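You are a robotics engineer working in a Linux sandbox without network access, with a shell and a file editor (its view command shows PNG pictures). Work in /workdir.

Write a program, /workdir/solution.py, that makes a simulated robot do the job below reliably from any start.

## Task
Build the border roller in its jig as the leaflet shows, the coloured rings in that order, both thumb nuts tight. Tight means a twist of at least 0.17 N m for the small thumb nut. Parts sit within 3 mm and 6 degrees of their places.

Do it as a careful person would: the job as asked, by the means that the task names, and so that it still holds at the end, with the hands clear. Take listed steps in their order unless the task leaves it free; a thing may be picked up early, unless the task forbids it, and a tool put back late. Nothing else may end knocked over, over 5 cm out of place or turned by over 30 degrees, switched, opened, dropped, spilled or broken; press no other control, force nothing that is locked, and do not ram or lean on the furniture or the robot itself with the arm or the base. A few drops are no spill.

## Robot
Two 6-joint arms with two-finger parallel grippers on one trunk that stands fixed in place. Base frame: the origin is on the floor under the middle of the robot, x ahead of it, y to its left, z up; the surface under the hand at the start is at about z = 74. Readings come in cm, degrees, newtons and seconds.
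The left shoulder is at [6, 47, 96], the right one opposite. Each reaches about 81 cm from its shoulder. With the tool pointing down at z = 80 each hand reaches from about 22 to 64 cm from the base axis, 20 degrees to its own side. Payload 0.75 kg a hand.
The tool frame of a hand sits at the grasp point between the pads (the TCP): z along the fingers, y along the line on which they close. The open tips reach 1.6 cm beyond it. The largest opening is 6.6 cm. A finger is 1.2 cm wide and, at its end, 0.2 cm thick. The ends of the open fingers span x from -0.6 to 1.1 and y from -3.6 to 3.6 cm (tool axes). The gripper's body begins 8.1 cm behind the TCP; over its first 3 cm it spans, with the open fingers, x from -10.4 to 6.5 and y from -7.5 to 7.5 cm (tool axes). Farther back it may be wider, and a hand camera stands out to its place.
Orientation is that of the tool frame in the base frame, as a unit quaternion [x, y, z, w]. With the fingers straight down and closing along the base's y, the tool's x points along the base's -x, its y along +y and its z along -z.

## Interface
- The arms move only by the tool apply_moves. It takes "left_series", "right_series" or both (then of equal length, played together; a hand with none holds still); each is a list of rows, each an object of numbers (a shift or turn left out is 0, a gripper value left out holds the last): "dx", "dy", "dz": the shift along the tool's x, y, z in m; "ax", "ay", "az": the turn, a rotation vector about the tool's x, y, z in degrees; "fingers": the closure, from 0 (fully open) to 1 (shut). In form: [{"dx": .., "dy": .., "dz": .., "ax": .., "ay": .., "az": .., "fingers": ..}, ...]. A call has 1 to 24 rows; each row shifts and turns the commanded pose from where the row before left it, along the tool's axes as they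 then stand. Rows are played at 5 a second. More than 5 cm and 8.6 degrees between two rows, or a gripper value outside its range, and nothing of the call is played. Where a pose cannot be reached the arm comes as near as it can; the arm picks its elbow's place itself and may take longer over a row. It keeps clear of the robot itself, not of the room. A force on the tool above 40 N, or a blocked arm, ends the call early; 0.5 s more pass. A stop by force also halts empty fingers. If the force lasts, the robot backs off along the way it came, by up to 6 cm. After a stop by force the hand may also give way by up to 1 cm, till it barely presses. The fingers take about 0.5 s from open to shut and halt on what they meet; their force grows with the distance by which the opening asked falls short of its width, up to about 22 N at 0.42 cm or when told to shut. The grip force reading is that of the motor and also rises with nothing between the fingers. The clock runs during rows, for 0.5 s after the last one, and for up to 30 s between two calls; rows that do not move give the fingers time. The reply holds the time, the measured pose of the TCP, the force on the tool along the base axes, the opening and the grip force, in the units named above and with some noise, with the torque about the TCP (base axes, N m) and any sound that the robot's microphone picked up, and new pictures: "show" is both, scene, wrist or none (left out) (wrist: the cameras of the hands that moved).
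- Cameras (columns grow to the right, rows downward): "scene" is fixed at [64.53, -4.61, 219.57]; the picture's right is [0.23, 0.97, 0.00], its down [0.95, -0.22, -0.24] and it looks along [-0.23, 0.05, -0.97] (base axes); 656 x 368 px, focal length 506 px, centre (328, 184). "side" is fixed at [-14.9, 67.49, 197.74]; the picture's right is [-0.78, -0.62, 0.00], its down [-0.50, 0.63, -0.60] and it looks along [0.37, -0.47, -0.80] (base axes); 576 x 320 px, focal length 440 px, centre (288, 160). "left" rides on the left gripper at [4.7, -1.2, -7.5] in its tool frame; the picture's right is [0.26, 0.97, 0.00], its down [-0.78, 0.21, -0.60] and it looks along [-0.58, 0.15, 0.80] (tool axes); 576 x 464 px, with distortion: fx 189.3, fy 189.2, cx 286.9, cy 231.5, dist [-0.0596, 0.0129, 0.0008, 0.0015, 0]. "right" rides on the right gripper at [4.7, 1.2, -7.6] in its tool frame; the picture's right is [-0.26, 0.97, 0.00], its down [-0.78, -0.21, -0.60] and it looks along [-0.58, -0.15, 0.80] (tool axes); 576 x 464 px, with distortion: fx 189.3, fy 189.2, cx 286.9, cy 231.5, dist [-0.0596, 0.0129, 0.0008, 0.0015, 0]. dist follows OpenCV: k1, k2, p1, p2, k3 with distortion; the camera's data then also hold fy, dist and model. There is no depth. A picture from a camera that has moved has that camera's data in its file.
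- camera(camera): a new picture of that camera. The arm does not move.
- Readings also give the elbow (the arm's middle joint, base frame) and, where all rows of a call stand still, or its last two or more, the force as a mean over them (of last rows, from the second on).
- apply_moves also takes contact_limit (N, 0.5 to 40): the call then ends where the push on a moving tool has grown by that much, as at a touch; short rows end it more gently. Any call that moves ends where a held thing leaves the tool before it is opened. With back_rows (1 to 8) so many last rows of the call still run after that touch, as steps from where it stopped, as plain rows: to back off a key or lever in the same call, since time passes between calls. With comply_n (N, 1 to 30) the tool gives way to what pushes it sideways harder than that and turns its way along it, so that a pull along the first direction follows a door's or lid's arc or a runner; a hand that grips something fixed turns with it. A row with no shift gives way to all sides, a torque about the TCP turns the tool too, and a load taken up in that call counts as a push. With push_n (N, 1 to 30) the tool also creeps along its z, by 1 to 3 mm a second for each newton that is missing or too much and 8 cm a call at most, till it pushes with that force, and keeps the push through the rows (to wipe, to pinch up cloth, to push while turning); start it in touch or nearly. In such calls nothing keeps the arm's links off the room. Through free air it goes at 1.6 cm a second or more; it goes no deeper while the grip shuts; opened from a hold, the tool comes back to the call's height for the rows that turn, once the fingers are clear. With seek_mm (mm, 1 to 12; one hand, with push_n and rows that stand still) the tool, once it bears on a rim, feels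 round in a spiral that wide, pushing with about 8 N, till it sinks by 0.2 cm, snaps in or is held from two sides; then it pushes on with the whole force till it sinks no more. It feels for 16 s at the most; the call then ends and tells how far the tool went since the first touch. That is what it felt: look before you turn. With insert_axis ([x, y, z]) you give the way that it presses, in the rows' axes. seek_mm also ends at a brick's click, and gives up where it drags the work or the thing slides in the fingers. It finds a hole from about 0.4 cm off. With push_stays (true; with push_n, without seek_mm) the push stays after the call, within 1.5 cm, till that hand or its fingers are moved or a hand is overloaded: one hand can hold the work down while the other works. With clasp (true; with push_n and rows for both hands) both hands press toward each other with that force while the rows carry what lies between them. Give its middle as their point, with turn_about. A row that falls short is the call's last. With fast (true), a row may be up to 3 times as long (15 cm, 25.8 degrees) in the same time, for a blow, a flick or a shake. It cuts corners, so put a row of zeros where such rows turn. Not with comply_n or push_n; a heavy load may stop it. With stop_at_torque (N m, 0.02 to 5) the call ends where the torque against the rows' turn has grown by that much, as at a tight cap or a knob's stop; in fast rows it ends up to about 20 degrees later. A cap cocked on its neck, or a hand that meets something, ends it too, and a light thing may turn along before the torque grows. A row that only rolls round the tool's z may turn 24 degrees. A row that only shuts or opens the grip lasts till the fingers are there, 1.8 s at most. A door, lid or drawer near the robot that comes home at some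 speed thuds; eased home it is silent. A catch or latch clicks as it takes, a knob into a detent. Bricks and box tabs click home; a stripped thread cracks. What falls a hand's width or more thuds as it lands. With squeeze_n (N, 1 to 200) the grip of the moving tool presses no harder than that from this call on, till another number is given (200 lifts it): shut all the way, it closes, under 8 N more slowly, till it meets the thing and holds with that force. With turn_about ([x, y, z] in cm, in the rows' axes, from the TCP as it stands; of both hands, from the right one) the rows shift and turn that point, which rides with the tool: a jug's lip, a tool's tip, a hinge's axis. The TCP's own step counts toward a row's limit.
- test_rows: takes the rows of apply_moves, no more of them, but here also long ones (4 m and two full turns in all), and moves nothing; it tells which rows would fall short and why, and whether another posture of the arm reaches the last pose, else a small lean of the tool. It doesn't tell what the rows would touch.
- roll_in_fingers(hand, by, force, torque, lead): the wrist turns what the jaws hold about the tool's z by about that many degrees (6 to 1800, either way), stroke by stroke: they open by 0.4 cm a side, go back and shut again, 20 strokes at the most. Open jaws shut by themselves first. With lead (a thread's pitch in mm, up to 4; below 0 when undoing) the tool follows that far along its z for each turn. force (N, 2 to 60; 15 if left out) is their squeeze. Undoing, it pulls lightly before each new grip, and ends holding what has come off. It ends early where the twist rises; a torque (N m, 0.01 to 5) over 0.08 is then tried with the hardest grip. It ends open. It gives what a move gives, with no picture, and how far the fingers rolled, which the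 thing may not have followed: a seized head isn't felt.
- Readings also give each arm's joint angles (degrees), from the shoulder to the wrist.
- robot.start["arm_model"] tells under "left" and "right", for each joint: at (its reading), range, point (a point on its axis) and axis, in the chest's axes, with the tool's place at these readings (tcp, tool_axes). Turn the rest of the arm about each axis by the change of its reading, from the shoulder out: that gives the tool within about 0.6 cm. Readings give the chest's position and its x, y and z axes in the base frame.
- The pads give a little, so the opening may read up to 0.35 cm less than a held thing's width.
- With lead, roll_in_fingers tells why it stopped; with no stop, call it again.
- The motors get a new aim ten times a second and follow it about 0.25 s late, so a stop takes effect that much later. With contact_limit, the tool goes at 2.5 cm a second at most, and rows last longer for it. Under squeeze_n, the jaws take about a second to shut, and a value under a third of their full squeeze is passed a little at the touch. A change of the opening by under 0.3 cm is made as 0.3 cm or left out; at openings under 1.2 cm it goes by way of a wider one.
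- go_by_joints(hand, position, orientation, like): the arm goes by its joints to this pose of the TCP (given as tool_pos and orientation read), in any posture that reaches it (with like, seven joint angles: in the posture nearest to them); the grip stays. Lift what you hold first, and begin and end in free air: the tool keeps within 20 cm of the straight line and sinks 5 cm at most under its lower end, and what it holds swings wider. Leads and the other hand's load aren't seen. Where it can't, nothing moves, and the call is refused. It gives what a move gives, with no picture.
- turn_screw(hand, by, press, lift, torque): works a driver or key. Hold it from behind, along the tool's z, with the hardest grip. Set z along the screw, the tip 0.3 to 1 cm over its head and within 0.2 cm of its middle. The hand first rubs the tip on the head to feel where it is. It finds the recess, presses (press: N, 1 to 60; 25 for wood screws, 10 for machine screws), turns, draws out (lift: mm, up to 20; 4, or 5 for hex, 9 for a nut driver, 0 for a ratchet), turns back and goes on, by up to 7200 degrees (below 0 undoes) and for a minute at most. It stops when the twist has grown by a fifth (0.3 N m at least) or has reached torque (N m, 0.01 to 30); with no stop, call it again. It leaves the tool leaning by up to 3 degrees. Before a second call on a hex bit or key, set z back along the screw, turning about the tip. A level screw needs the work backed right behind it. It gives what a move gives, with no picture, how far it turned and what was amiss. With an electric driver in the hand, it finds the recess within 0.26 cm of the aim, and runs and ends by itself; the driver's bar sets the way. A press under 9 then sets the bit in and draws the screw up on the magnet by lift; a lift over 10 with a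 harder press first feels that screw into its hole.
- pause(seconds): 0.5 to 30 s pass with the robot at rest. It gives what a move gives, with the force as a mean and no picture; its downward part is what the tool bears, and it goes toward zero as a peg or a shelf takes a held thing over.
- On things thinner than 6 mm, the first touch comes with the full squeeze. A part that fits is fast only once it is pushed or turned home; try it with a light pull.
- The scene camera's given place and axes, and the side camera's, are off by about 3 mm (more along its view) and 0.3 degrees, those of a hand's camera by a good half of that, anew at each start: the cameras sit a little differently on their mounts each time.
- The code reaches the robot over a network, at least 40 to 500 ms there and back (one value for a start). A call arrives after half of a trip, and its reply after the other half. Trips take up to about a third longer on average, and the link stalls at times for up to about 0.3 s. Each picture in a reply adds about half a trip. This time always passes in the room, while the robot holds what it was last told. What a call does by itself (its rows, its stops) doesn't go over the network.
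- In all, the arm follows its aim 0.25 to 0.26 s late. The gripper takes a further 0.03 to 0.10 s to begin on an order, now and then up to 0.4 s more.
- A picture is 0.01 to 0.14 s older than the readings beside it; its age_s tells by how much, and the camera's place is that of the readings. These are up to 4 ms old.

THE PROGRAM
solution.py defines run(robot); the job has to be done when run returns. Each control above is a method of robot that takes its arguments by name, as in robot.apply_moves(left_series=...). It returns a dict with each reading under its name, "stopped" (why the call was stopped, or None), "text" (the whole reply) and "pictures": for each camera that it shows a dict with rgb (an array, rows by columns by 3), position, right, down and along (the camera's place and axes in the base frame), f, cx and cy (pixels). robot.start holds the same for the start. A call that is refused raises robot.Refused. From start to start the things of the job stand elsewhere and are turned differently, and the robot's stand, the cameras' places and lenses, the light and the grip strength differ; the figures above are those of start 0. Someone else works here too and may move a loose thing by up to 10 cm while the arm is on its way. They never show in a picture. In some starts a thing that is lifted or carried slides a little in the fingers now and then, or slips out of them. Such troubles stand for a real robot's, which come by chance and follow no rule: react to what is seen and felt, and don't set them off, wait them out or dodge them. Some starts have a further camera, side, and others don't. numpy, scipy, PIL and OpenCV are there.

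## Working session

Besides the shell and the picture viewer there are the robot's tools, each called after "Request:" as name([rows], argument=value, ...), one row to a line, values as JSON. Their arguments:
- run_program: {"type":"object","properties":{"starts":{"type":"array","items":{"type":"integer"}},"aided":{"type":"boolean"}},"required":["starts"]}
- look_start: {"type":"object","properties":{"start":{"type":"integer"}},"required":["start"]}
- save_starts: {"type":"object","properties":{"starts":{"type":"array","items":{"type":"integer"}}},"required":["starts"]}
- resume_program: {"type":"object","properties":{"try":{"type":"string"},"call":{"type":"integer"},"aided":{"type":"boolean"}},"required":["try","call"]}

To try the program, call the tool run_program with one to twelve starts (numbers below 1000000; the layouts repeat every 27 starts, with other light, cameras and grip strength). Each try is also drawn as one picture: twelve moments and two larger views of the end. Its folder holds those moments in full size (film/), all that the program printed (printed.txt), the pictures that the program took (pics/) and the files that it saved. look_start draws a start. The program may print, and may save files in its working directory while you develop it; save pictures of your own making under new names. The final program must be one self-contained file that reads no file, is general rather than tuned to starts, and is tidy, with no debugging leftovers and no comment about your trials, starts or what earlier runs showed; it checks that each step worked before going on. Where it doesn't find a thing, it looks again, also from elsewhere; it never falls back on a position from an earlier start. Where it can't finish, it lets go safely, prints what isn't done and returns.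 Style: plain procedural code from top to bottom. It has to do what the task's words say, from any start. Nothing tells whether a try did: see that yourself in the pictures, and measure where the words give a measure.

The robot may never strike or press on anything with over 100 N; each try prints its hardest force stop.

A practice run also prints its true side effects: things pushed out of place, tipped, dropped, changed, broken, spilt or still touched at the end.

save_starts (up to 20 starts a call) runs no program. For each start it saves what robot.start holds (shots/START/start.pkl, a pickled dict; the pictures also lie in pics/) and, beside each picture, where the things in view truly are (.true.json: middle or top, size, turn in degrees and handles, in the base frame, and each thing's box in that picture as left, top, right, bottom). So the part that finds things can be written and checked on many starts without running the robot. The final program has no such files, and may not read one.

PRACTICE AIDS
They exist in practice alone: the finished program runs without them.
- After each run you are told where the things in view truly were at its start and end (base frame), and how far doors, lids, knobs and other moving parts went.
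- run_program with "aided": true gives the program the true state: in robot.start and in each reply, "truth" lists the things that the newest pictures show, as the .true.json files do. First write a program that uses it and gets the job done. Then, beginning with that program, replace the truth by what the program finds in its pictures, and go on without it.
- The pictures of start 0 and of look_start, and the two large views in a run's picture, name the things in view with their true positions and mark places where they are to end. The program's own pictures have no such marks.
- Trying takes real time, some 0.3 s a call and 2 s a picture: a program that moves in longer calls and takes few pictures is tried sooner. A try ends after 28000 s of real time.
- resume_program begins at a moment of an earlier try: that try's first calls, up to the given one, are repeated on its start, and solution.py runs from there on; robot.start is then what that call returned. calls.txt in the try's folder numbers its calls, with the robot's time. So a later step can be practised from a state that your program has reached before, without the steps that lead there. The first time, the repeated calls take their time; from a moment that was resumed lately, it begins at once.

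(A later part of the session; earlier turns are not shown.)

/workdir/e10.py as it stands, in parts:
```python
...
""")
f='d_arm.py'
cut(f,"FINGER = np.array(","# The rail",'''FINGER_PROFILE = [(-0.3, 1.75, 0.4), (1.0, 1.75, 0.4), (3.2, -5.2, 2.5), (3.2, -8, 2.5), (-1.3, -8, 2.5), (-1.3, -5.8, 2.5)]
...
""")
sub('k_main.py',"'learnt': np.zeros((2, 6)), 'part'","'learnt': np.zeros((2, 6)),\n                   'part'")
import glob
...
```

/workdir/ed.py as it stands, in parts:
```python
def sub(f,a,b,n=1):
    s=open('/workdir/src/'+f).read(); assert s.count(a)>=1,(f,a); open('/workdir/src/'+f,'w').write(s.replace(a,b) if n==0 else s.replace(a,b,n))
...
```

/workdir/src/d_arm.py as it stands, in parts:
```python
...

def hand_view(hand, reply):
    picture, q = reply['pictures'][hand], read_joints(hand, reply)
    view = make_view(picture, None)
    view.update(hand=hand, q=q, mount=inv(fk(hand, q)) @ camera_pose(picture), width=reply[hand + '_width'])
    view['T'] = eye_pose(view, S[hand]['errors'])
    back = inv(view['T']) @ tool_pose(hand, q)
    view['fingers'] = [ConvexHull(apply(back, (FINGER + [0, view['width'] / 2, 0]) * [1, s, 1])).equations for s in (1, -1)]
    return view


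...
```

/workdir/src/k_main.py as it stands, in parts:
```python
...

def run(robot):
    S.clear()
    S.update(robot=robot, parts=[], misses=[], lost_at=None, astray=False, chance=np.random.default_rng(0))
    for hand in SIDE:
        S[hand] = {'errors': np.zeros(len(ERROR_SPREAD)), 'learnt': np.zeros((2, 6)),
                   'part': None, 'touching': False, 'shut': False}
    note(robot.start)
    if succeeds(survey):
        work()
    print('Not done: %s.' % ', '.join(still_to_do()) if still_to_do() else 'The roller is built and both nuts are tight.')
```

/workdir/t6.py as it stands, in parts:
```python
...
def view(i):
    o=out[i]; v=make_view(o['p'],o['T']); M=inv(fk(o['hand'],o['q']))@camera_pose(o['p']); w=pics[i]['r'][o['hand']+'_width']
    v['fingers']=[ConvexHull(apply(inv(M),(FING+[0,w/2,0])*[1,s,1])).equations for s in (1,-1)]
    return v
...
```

```bash
cd /workdir && cat src/h_handle.py
```

```text
# ---------------------------------------------------------------- choosing how to take a part

TIP_HEIGHT = {'core': 4.0, 'nut': 0.45, 'green ring': 0.3, 'side plate': 0.1}
DRAG_DEPTH = 0.4


def grasp(kind, heading, lean):
    """The tool's pose in a part's axes, with the pads on its middle and the tips just above its foot."""
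    R = leaning(heading, lean)
    pad = np.array([0.3 + np.clip(0.05 + 0.012 * lean, -0.35, 0.35), 0, 1.6])
    lowest = min((R @ ([x, 0, 1.6] - pad))[2] for x in (-0.2, 0.8))
    return pose(R, (TIP_HEIGHT.get(kind, 0.15) - lowest) * EZ - R @ pad)


def wide(kind):
    return min(KINDS[kind]['width'] + (0.9 if kind == 'nut' else 1.4), FULL_OPENING)


def ease(hand, T):
    """From 1 for an easy posture down to 0 at a joint's limit, the full stretch, a straight wrist or the trunk."""
    q = joints_for(hand, T)
    if q is None:
        return -1.0
    high = JOINT_HIGH - np.maximum(q, q + bending(hand, q, S[hand]['errors']))
    spare = [(q[2] - 26) / 14, (q[4] - 10) / 14, (140 - abs(q[3])) / 70, (165 - abs(q[5])) / 40,
             high[1] / 5, high[2] / 12, high[4] / 12, trunk_room(hand, q) / 1.2]
    return min(*spare, 1.0) - (abs(q[3]) + abs(q[5])) / 900


def rate(hand, T, rise, pieces, points):
    """How easy and how clear a pose and the way straight up from it are."""
    merit = ease(hand, T)
    if merit <= 0 or height_over_board(pieces, T) < 0:
        return -1.0
    merit = min(merit, ease(hand, shifted(T, rise * EZ)))
    return min([merit] + [clearance(pieces, shifted(T, h * EZ), points) / 0.7 for h in np.linspace(0, rise, 3) if merit > 0])


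def top_grasps(kind, leans):
    """Grasps on a part that stands on its foot, each with its flaw."""
    headings = {'core': [(90 * k + d, abs(d) / 50) for k in range(4) for d in (-18, -9, 0, 9, 18)],
                'side plate': [(90, 0), (270, 0)]}.get(kind, [(heading, 0) for heading in range(0, 360, 4 if kind == 'nut' else 6)])
    return [(shifted(grasp(kind, heading, lean), higher * EZ), askew + higher / 2 + max(lean - 30, 0) / 100)
            for lean in leans for heading, askew in headings for higher in ((0, 0.3) if kind == 'nut' else (0,))]


def can_stand(G):
    """Whether a part that is held by a grasp can be stood on the board."""
    return G[2, 2] < -0.3 and height_over_board(HAND_BODY, S['board'] @ G) > 0


def side_grasps(kind, T):
    """Grasps on a fallen part, each with its flaw; the best let it be stood on its foot again."""
    down = np.degrees(np.arctan2(-T[2, 1], -T[2, 0]))
    down -= wrap(down, 90) * (kind == 'core')
    options = [shifted(grasp(kind, down + 180 * (way < 0), way * lean), 0.45 * rot(EZ, down) @ EX)
               for way in (1, -1) for lean in range(30, 136, 3)]
    return [(G, abs(G[2, 2] + 0.7) / 2 if can_stand(G) else 0.7) for G in options]


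def misses_near(T):
    """How often the fingers have missed a part at about this pose of the tool."""
    return sum(np.linalg.norm(between(T, missed) * [25, 25, 25, 1, 1, 1]) < 30 for missed in S['misses'])


def grasps(hand, part, leans, points):
    """The grasps that a hand can use on a part, each with its merit."""
    kind, pieces = part['kind'], hand_pieces(wide(part['kind']))
    sunk = resting(kind, part['T'][:2, 3], 0)[2, 3] - part['T'][2, 3]
    T = shifted(part['T'], np.clip(sunk, 0, 0.5) * (part['T'][2, 2] > 0.995) * EZ)
    options = side_grasps(kind, T) if fallen(T) else top_grasps(kind, leans)
    rated = [(rate(hand, T @ G, 5, pieces, points) * (1 - flaw) * 0.4 ** misses_near(T @ G), G) for G, flaw in options]
    return [(merit, G) for merit, G in rated if merit > 0]


def release_level(kind, G):
    """How low in the frame a part is carried: to its seat, or till the hand's body nears the top of the axle."""
    return max(THREAD_TOP - G[2, 3] + 7.0 / G[2, 2], next_seat(kind)[2, 3] + 0.15)


def best_turn(hand, part, G):
    """Merit and pose of the best way in which a part, held by a grasp, can be let down to its seat."""
    kind, seat = part['kind'], next_seat(part['kind'])
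    pieces, points = hand_pieces(KINDS[kind]['width'] + 0.8), obstacles(part)
    low = max(release_level(kind, G), seat[2, 3] + 0.5)
    turns = np.arange(0, 360, free_turn(kind)) if free_turn(kind) else np.arange(-90, 91, 10) - heading_of(G)
    options = [S['frame'] @ seat @ pose(rot(EZ, turn)) for turn in turns]
    rated = [(rate(hand, shifted(T, (low - seat[2, 3]) * EZ) @ G, THREAD_TOP + 0.8 - low, pieces, points), T) for T in options]
    return max(rated, key=lambda o: o[0])


def plan_fitting(parts):
    """The best part, hand and grasp to bring one of some like parts straight to its seat, with its merit."""
    best = (0.0, None, None, None)
    for part in (p for p in parts if not fallen(p['T'])):
        for hand in SIDE:
            options = grasps(hand, part, (30, 40, 50) if part['kind'] in ('side plate', 'nut') else (30, 38), obstacles(part))
            for merit, G in sorted(options, key=lambda o: -o[0]):
                if merit > best[0]:
                    merit = min(merit, best_turn(hand, part, G)[0] * (G[2, 2] / -0.87))
                    best = max(best, (merit, part, hand, G), key=lambda b: b[0])
    return best


def plan_moving(part, points):
    """The best hand and grasp just to pick a part up, with its merit."""
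    leans = range(10, 61, 5) if part['kind'] == 'nut' else range(10, 51, 10)
    options = [(merit, hand, G) for hand in SIDE for merit, G in grasps(hand, part, leans, points)]
    return max(options, key=lambda o: o[0], default=(0.0, None, None))


def on_its_side(kind, G):
    """The pose, from a spot of the board, in which a part lies on its side with a grasp coming from above."""
    T = shifted(lying(kind, S['board'][:2, 3], 0, FALLEN_TILTS.get(kind, (90,))[-1]), -S['board'][:3, 3])
    return T @ pose(rot(EZ, -heading_of(G) + 180 * (G[2, 0] > 0)))


def handiness(hand, kind, T, points):
    """How well a hand can take a part that lies at a pose, when it comes about straight from its shoulder."""
    pieces, facing = hand_pieces(wide(kind)), azimuth(hand, T[:3, 3])
    if fallen(T):
        return max(rate(hand, T @ G, 5, pieces, points) * (1 - flaw) for G, flaw in side_grasps(kind, T) if can_stand(G))
    if kind == 'side plate':
        return max(rate(hand, T @ grasp(kind, heading, 40), 5, pieces, points) for heading in (90, 270))
    return np.median([rate(hand, shifted(grasp(kind, facing + d, 30), T[:3, 3]), 5, pieces, points) for d in (-30, 0, 30)])


def free_spot(hand, part, G):
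    """A pose on the board, upright if the grasp allows, where this hand can put a part and the one nearest to its seat take it."""
    kind, points = part['kind'], np.r_[obstacles(part), roller_points()]
    taker = min(SIDE, key=lambda h: np.linalg.norm((S['frame'] @ next_seat(kind))[:3, 3] - shoulder(h)))
    pieces, best = hand_pieces(wide(kind)), (-1.0, None)
    rest = np.eye(4) if can_stand(G) or kind == 'side plate' else on_its_side(kind, G)
    size = 3.8 if kind == 'side plate' or kind == 'core' and fallen(rest) else KINDS[kind]['radius']
    for spot in lattice(S['board'], BOARD_HALF - 4, 2.0).reshape(-1, 3):
        gap = np.linalg.norm(points[:, :2] - spot[:2], axis=1).min() - size
        bound = min(gap / 2.5, 1.0) - np.linalg.norm(spot - S['frame'][:3, 3]) / 100
        for d in sorted(range(-60, 61, 20) if G[2, 2] < -0.7 and G[2, 0] < 0 else range(-160, 161, 20), key=abs):
            T = pose(rot(EZ, azimuth(hand, spot) + d - heading_of(rest @ G)), spot) @ rest
            merit = min(bound, rate(hand, T @ G, 5, pieces, points)) if bound > max(best[0], 0) else -1
            if merit > max(best[0], 0):
                best = max(best, (min(merit, max(handiness(taker, kind, T, points), merit / 10)), T), key=lambda b: b[0])
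    if best[1] is None:
        raise Trouble('no free spot for the ' + kind)
    return best[1]


def roller_points():
    """Points on the roller as it will stand when it is built."""
    return apply(S['frame'], np.concatenate([outline([cylinder(2.65, (z, z + 1))], np.zeros(3), 0.6)[0] for z in range(2, 10, 2)]))


def plan_drag(part):
    """Hand, tool pose and shift by which the shut fingertips, set in a part's hole, draw it to where it can be taken."""
    kind, points, pieces = part['kind'], obstacles(part), hand_pieces(0)
    info, place = KINDS[kind], part['T'][:3, 3]
    low, built = points[points[:, 2] < place[2] + info['height'] + 0.3, :2], np.r_[points, roller_points()]
    ways = []
    for way in (length * rot(EZ, turn) @ EX for turn in range(0, 360, 15) for length in (2, 4, 6.5, 9, 12)):
        path = place[:2] + np.linspace(0.2, 1, 8)[:, None] * way[:2]
        free = np.linalg.norm(low - path[:, None], axis=2).min() > info['radius'] + 0.3
        if free and all((overhang(xy) < -0.5) == (overhang(place[:2]) < 0) for xy in path):
            poses = [(hand, shifted(grasp(kind, azimuth(hand, place + way) + d, lean), place + way))
                     for hand in SIDE for d in range(-45, 46, 15) for lean in (30, 45)]
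            gain = max(rate(hand, T, 5, hand_pieces(wide(kind)), built) for hand, T in poses)
            ways.append((gain - np.linalg.norm(way) / 40, way))
    starts, tips = [], corners((-0.1, 0.7), (0,), (1.6,))
    for hand in SIDE:
        for R in (leaning(azimuth(hand, place) + d, lean) @ rot(EZ, roll)
                  for d in range(-40, 41, 5) for lean in range(24, 57, 4) for roll in range(-120, 121, 10)):
            T = pose(R, place + (info['height'] - DRAG_DEPTH) * EZ - min(tips @ R.T, key=lambda tip: tip[2]))
            starts.append((rate(hand, T, 4, pieces, points) * (0.5 - 0.6 * R[2, 2]), hand, T))
    best = (0.0, None, None, None)
    for merit, hand, T in sorted(starts, key=lambda s: -s[0])[:30]:
        for gain, way in sorted(ways, key=lambda w: -w[0]):
            if min(merit, gain) > best[0]:
                along = [rate(hand, shifted(T, share * way), 3, pieces, points) for share in (0.25, 0.5, 0.75, 1)]
                best = max(best, (min(merit, gain, *along), hand, T, way), key=lambda b: b[0])
    return best


# ---------------------------------------------------------------- taking and putting down

def lose(part):
    """Strikes a part off the list, so that it is searched for from where it was last."""
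    S.update(parts=[p for p in S['parts'] if p is not part], lost_at=part['T'][:3, 3])


def fit_near(part, view):
    """Pose and match of a loose part at or near its last place, on its foot or fallen over."""
    kind, others, xy = part['kind'], bodies(part), middle_of(part['kind'], part['T'])[:2]
    best = fit_loose([view], kind, xy, others, 0.8)
    if best[1] < 0.55:
        spots = [spot for spot, _ in colour_spots([view], kind) if 0.5 < np.linalg.norm(spot - xy) < 4]
        best = max([best] + [fit_loose([view], kind, spot, others, 0.8) for spot in spots], key=lambda f: f[1])
    aslant = bool(part['T'][2, 2] < 0.95)
    if kind != 'side plate' and (aslant or best[1] < 0.5):
        T, match = fit_fallen([view], kind, xy, others, [part['T']] * aslant)
        best = (T, match) if match > (best[1] + 0.03 if aslant else max(best[1] + 0.12, 0.42)) else best
    return best


def see_again(part, view):
    """Measures a loose part anew where it was last seen."""
    kind, before = part['kind'], part['T']
    T, match = find_on_axle(part, view) if over_seat(part) else fit_near(part, view)
    if match < 0.26:
        lose(part)
        raise Trouble('the %s is not where it was' % kind)
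    part['T'] = like_before(T, before, KINDS[kind]['period'])
    change = between(before, part['T'])
    if np.linalg.norm(change[:2]) > 1.2 or np.linalg.norm(change[3:]) > 15:
        raise Trouble('the %s has moved' % kind)
    return match


def let_go(hand):
    """Opens the fingers a little; the part that they held counts as loose where it is."""
    arm = S[hand]
    part, arm['part'] = arm['part'], None
    if part:
        part.update(state='loose', T=tool_pose(hand) @ arm['grip'])
    set_fingers(hand, min(max(arm['width'], 2.0) + 1.1, FULL_OPENING))
    arm['touching'] = False


def take(hand, part, G):
    """Grips a part and lifts it a little."""
    kind, arm = part['kind'], S[hand]
    use(hand)
    see_again(part, travel(hand, shifted(part['T'] @ G, (5.5 if kind == 'core' else 4.5) * EZ), wide(kind), show=True))
    take_aim(hand)
    hover = 0.9 + (KINDS[kind]['width'] / 2 + 0.45 if fallen(part['T']) else KINDS[kind]['height'])
    view = glide(hand, shifted(part['T'] @ G, hover * EZ), show=True)
    if not fallen(part['T']):
        see_again(part, view)
    goal = part['T'] @ G
    if rate(hand, goal, hover, hand_pieces(wide(kind)), obstacles(part)) <= 0:
        raise Trouble('the fingers have no room round the ' + kind)
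    settle(hand, shifted(goal, hover * EZ), 0.25, 2)
    glide(hand, shifted(goal, 0.25 * EZ), 0.5)
    if (tool_pose(hand) - goal)[2, 3] < 0.65:
        settle(hand, goal, 0.1)
    grip = inv(tool_pose(hand)) @ part['T']
    if np.linalg.norm((tool_pose(hand) - goal)[:3, 3]) < 0.35:
        set_fingers(hand, 0)
    if not holds(hand, kind):
        S['misses'].append(goal)
        let_go(hand)
        lift(hand, 4)
        if not over_seat(part):
            lose(part)
        raise Trouble('the fingers missed the ' + kind)
    grip[1, 3] = 0
    if kind in ('core', 'side plate'):
        grip = grip @ pose(rot(EZ, wrap(heading_of(inv(grip)), 90)))
    arm.update(part=part, grip=grip)
    part['state'] = 'held'
    see_held(hand, lift(hand, 3, show=True))


def put_down(hand, T):
    """Sets the held part down on the board, lets go and looks where it lies."""
    arm = S[hand]
    part = arm['part']
    see_held(hand, travel(hand, shifted(T, 2.5 * EZ) @ inv(arm['grip']), show=True))
    goal = T @ inv(arm['grip'])
    glide(hand, shifted(goal, 0.3 * EZ), 0.6)
    arm['touching'] = True
    settle(hand, goal, 0.12, 2)
    let_go(hand)
    see_again(part, lift(hand, 5, show=True))


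def drag(part, hand, T, way):
    """Draws a part along the board with the shut fingertips in its hole."""
    arm, reach = S[hand], shifted(T, -part['T'][:3, 3])

    def over(height):
        return shifted(reach, part['T'][:3, 3] + height * EZ)
    use(hand)
    see_again(part, travel(hand, over(3.5), 0, show=True))
    take_aim(hand)
    see_again(part, glide(hand, over(1.5), show=True))
    settle(hand, over(DRAG_DEPTH + 0.35), 0.1)
    start, deeper, arm['touching'] = over(0), 0.1, True
    part['T'] = shifted(part['T'], way)
    for share in np.r_[0, 0, np.linspace(0, 1, int(np.linalg.norm(way)) + 1)[1:] ** 1.5]:
        glide(hand, shifted(start, share * way - deeper * EZ), 0.5)
        deeper = np.clip(deeper + 0.7 * (tool_pose(hand) - start)[2, 3], -0.1, 0.45)
    view = lift(hand, 3.5, show=True)
    arm['touching'] = False
    see_again(part, view)


def relocate(part):
    """Takes a part to a free spot or, where no hand can grip it, draws it out of its corner."""
    kind = part['kind']
    merit, hand, G = plan_moving(part, obstacles(part))
    if merit < 0.3 and kind not in ('core', 'side plate', 'nut') and not over_seat(part):
        better, *how = plan_drag(part)
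        if better > merit:
            drag(part, *how)
            return
    if hand is None:
        lose(part)
        raise Trouble('the %s is out of reach' % kind)
    spot = free_spot(hand, part, G)
    take(hand, part, G)
    put_down(hand, spot)
    part['relaid'] = True


def hemmed_in():
    """The loose parts that lie so close behind the jig that no hand could take them once the roller stands."""
    near = [p for p in loose() if np.linalg.norm((p['T'] - S['frame'])[:2, 3]) < 20 and not over_seat(p)]
    return [p for p in near if plan_moving(p, np.r_[obstacles(p), roller_points()])[0] < 0.45]


def fetch(kind):
    """Gets a part of a kind into a hand that can bring it to its seat, by way of a free spot if need be."""
    for _ in range(3):
        parts = on_axle(kind) or loose(kind)
        merit, part, hand, G = plan_fitting(parts)
        if part and (merit > 0.55 or part.pop('relaid', False) or over_seat(part)):
            take(hand, part, G)
            return hand
        relocate(max(parts, key=lambda p: plan_moving(p, obstacles(p))[0]))
    raise Trouble('no hand can bring the %s to its place' % kind)
```

```bash
cd /workdir && cat src/i_stack.py src/j_nuts.py
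```

```text
# ---------------------------------------------------------------- putting parts on the axle

def held_pose(hand):
    return tool_pose(hand) @ S[hand]['grip']


def level_of(hand):
    """The height of the held part's foot in the jig."""
    return apply(inv(S['jig']), held_pose(hand)[:3, 3])[2]


def target(hand, level):
    """The pose of the held part when it is right over its seat at a height in the frame."""
    kind = S[hand]['part']['kind']
    seat = next_seat(kind)
    seat[2, 3] = level
    return like_before(S['frame'] @ seat, S[hand]['chosen'], free_turn(kind))


def steer(hand, poses, pace, show=False):
    """Takes the held part through some poses in one call."""
    tools = [tool_pose(hand)] + [T @ inv(S[hand]['grip']) for T in poses]
    return follow(hand, [q for A, B in zip(tools, tools[1:]) for q in line(hand, A, B, pace)], show=show)


def align(hand, T, within, degrees, tries):
    """Brings the held part to a pose by the readings."""
    for _ in range(tries):
        miss = between(held_pose(hand), T)
        if abs(miss[5]) > degrees or np.linalg.norm(miss[3:5]) > 1.2 or np.linalg.norm(miss[:3]) > 0.6:
            steer(hand, [T], 0.7)
        elif np.linalg.norm(miss[:2]) > within or abs(miss[2]) > 0.1:
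            follow(hand, [trim(hand, miss[:3], 0.8)])
        else:
            break


def dip(hand, depth):
    """Lowers the tool by the shoulder joint alone, which keeps it closest to a straight way."""
    q = S[hand]['q']
    turn = np.degrees(depth / levers(hand, q)[2]) * np.eye(6)[1]
    follow(hand, [q + turn * share for share in (0.35, 0.7, 1.0)])


def peck(hand, edge, aside):
    """Lowers the held part lightly on the edge that it has to pass."""
    easy = edge > catch_levels(S[hand]['part']['kind'])[-1]
    align(hand, nudged(target(hand, edge + 0.25), aside), 0.08 if easy else 0.04, 1.0, 6)
    S[hand]['touching'] = True
    dip(hand, level_of(hand) - edge + 0.45)
    if 0.1 < edge - level_of(hand) < 0.5:
        dip(hand, 0.35)


def tipped(T, low, degrees, along, height):
    """A pose tipped down toward a level direction, and shifted along it and upward."""
    return nudged(T, np.r_[along * low + height * EZ, degrees * np.cross(EZ, low)])


def low_corner(hand, goal, tilt):
    """The direction of the corner that the hand can tip the held ring toward, if any; away from the frame's post is best."""
    arm = S[hand]
    pieces, points = hand_pieces(arm['width']), obstacles(arm['part'])
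    ways = sorted((goal[:3, :3] @ rot(EZ, turn) @ EX for turn in range(45, 360, 90)), key=lambda way: -way @ S['frame'][:3, 1])
    rated = [(min(rate(hand, tipped(goal, way, tilt, 0, 0.2) @ inv(arm['grip']), 1, pieces, points), 0.2), way) for way in ways]
    merit, low = max(rated, key=lambda o: o[0])
    return low if merit > 0 else None


def hook(hand, edge, aside, tilt):
    """Tips the held ring, dips its low corner past the core's, draws the two corners together and rights it."""
    goal, gap, over, hover = nudged(target(hand, edge), aside), 0.04 + 0.011 * tilt, 0.03 + 0.007 * tilt, 0.018 * tilt - 0.1
    low = low_corner(hand, goal, tilt)
    if low is None:
        peck(hand, edge, aside)
        return
    align(hand, tipped(goal, low, tilt, gap, hover + 0.45), 0.08, 1.5, 4)
    S[hand]['touching'] = True
    for stage in ([(tilt, gap, hover)], [(tilt, -over, hover)], [(7, -over, -0.1)], [(0, -over / 2, -0.4), (0, 0, -0.65)]):
        steer(hand, [tipped(goal, low, *step) for step in stage], 0.2)
    if 0.1 < edge - level_of(hand) < 0.5:
        take_aim(hand)
        dip(hand, 0.5)


def seek(hand, edge, aside):
    """Lets the robot feel round on the edge that the held part has to pass."""
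    arm = S[hand]
    align(hand, nudged(target(hand, edge + 0.4), aside), 0.08, 1.0, 4)
    below = joints_for(hand, shifted(tool_pose(hand), -2 * EZ))
    arm['touching'] = True
    send(hand, [arm['aim']] * 3, push_n=2, seek_mm=3, insert_axis=unit((inv(fk(hand, arm['q'])) @ fk(hand, below))[:3, 3]).tolist())


def is_past(hand, edge):
    """Whether the held part is past an edge and upright, first by the readings and then by a picture."""
    if edge - level_of(hand) < 0.42:
        return False
    see_held(hand, look(hand), bodies())
    return edge - level_of(hand) > 0.25 and held_pose(hand)[2, 2] > np.cos(np.radians(8))


def pass_edge(hand, edge):
    """Tries in turn, measuring anew each time, till the held part has passed an edge."""
    arm = S[hand]
    kind = arm['part']['kind']
    for attempt in range(12):
        ahead, left = S['chance'].normal(size=2) * min(attempt / 4, 1) * [0.06, 0.04]
        aside = np.r_[rot(EZ, heading_of(tool_pose(hand))) @ [ahead + 0.05 * (not keyed(kind)), left, 0], 0, 0, 0]
        if attempt in ((7, 11) if keyed(kind) else (3, 7, 11)):
            seek(hand, edge, aside)
        elif keyed(kind):
            hook(hand, edge, aside, 22 if attempt % 2 else 10)
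        else:
            peck(hand, edge, aside)
        if is_past(hand, edge):
            return
        lift(hand, edge + 0.4 - level_of(hand), 0.3)
        arm['touching'] = False
        see_work(hand, steer(hand, [target(hand, edge + 0.5 if edge == SHOULDER else THREAD_TOP + 0.8)], 0.7, show=True))
    raise Trouble('the %s does not go on' % kind)


def seat_views(kind):
    """Pictures of the next seat from several sides, taken one by one as they are asked for."""
    seat = S['frame'] @ pose(p=[*next_seat(kind)[:2, 3], THREAD_TOP + 1.5])
    for hand in sorted(SIDE, key=lambda h: np.linalg.norm(seat[:3, 3] - shoulder(h))):
        for turn in (-25, 25):
            T = shifted(grasp('bush', azimuth(hand, seat[:3, 3]) + turn, 35), seat[:3, 3])
            if ease(hand, T) > 0.1:
                use(hand)
                yield travel(hand, T, FULL_OPENING, show=True)


def check_seat(part, first_views=()):
    """Looks whether a part has got down to its seat, from further sides if in doubt; if not, it stays a loose part."""
    kind, seat = part['kind'], next_seat(part['kind'])
    part['T'] = like_before(S['frame'] @ seat, part['T'], free_turn(kind))
    found = []
    for view in chain(first_views, seat_views(kind)):
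        see_work(view['hand'], view)
        T, match = find_on_axle(part, view)
        at, colour = inv(S['frame']) @ T, colour_match(view, kind, T, bodies(part)) * (kind != 'bush')
        found.append((max(0.7 * match, np.sqrt(match * colour)) * (at[2, 3] > seat[2, 3] - 0.5), at))
        if found[-1][0] > 0.38 and at[2, 3] < seat[2, 3] + 0.35:
            break
    surety, at = max(found, key=lambda f: f[0], default=(0.0, seat))
    part['T'] = S['frame'] @ at
    if surety < 0.33:
        lose(part)
        raise Trouble('the %s is not on the frame' % kind)
    if at[2, 3] > seat[2, 3] + 0.35:
        part['stuck'] = True
        raise Trouble('the %s is not down on its seat' % kind)
    part.update(state='fitted', seat=seat if keyed(kind) else like_before(seat, at, free_turn(kind)))
    move_frame(S['frame'])


def put_on(hand):
    """Threads the held part on, lets it down as far as the hand can follow and lets go."""
    arm = S[hand]
    part = arm['part']
    kind = part['kind']
    merit, arm['chosen'] = best_turn(hand, part, inv(arm['grip']))
    if merit <= 0:
        raise Trouble('the %s sits badly in the fingers' % kind)
    see_work(hand, travel(hand, target(hand, THREAD_TOP + 1.0) @ inv(arm['grip']), show=True))
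    for edge in catch_levels(kind):
        pass_edge(hand, edge)
    depth = level_of(hand) - release_level(kind, inv(arm['grip']))
    if depth > 0.1:
        glide(hand, shifted(tool_pose(hand), -depth * S['frame'][:3, 2]), 0.5)
    rise = THREAD_TOP + 1.2 - level_of(hand)
    let_go(hand)
    check_seat(part, [lift(hand, max(rise, 1.0), show=True)])


# ---------------------------------------------------------------- tightening the nuts

NUT_LEAN = 38
TIGHT_TWIST = 0.17
HARD_TWIST = 0.28


def nut_grasp(nut, heading, above=0.0):
    """The tool's pose round a nut at a heading, some way above where it grips."""
    x, y, z = nut['seat'][:3, 3]
    return shifted(grasp('nut', heading, NUT_LEAN), apply(S['frame'], [x, y, max(z, NUT_TIGHT) - 0.05 + above]))


def stroke_ends(hand, nut):
    """The headings between which a hand can swing round a nut, clockwise from the first to the second."""
    pieces, points, middle, ends = hand_pieces(wide('nut')), obstacles(nut), azimuth(hand, nut['T'][:3, 3]), []
    for way in (1, -1):
        turn = 0
        while turn < 60 and rate(hand, nut_grasp(nut, middle + way * (turn + 5)), 2.5, pieces, points) > 0.2:
            turn += 5
        ends.append(middle + way * turn)
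    return ends


def swing(hand, nut, start, end, show=False):
    """Swings the tool round a nut from one heading to another; it sinks a little as it goes clockwise."""
    headings, middle = start + (end - start) * eased(int(abs(end - start) / 6) + 1), azimuth(hand, nut['T'][:3, 3])
    path = [joints_for(hand, nut_grasp(nut, heading, (heading - middle - 60) / 1500)) for heading in headings]
    return follow(hand, path, show=show)


def feel_twists(hand, nut, first, last, idle=0.0):
    """Makes a stroke in steps that ends early on a tight nut; gives the twists beyond the idle one and the heading reached."""
    stops, twists = np.linspace(first, last, int((first - last) / 9) + 2), []
    for start, end in zip(stops, stops[1:]):
        swing(hand, nut, start, end)
        twists.append(S[hand]['twist'] - idle)
        if twists[-1] > HARD_TWIST or any(twist > TIGHT_TWIST for twist in twists[:-4]):
            break
    return np.array(twists), end


def see_nut(nut, view):
    """Measures the work, and how far a nut is still above the side plate."""
    see_work(view['hand'], view)
    start = S['frame'] @ pose(p=[*nut['seat'][:2, 3], (NUT_TIGHT + NUT_LOOSE) / 2])
    T, match = fit_upright(view, nut, [start], shifts(0, 1, np.arange(-0.5, 0.51, 0.04)))
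    if match < 0.25:
        raise Trouble('a nut is not to be seen on its thread')
    nut['seat'][2, 3] = apply(inv(S['frame']), T[:3, 3])[2]
    return nut['seat'][2, 3] - NUT_TIGHT


def tighten(nut):
    """Turns a nut down stroke by stroke, till it is seen on the plate and has stood two hard twists or four tight ones."""
    hand = max(SIDE, key=lambda h: np.subtract(*stroke_ends(h, nut)))
    arm, (first, last) = S[hand], stroke_ends(hand, nut)
    if first - last < 35:
        raise Trouble('no hand can turn a nut')
    use(hand)
    gap = see_nut(nut, travel(hand, nut_grasp(nut, first, 3.0), wide('nut'), show=True))
    take_aim(hand)
    glide(hand, nut_grasp(nut, first), 0.6)
    twists, end = feel_twists(hand, nut, first, last)
    idle, turned, firm = np.percentile(twists, 75), 0, 0
    for stroke in range(int(3600 / (first - last))):
        view = swing(hand, nut, end, first, show=stroke % 3 == 0 or gap < 0.15)
        gap = see_nut(nut, view) if view else gap
        if gap < 0.15 and firm >= 4:
            nut['tight'] = True
            lift(hand, 3.5)
            return
        if turned > 1100:
            break
        settle(hand, nut_grasp(nut, first), 0.18, 2)
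        arm['touching'] = True
        set_fingers(hand, 0)
        if not holds(hand, 'nut'):
            raise Trouble('the fingers missed a nut')
        if gap < 0.15:
            twists, end = feel_twists(hand, nut, first, last, idle)
            turned += first - end
            firm += sum(twists.max() > twist for twist in (TIGHT_TWIST, HARD_TWIST))
        else:
            swing(hand, nut, first, last)
            end = last
        let_go(hand)
    raise Trouble('a nut does not get tight')
```

```bash
cd /workdir && python - <<'E'
from ed import sub
sub('d_arm.py', "def hand_view(hand, reply):\n", "def hand_view(hand, reply):\n    \"\"\"The picture of a hand's camera in a reply, with the camera's true pose and the fingers that stand in its view.\"\"\"\n")
sub('k_main.py', "def run(robot):\n", "def run(robot):\n    \"\"\"Surveys the table, builds the roller and says what, if anything, is left undone.\"\"\"\n")
E
cat src/[a-k]_*.py > solution.py && python lint.py solution.py; wc solution.py; awk 'length>132' solution.py | wc -l; grep -n "open(\|pickle\|truth\|DEV\|debug" solution.py; rm -rf src_040; cp -r src src_040
```

```text
 2010 12873 92812 solution.py
0
```

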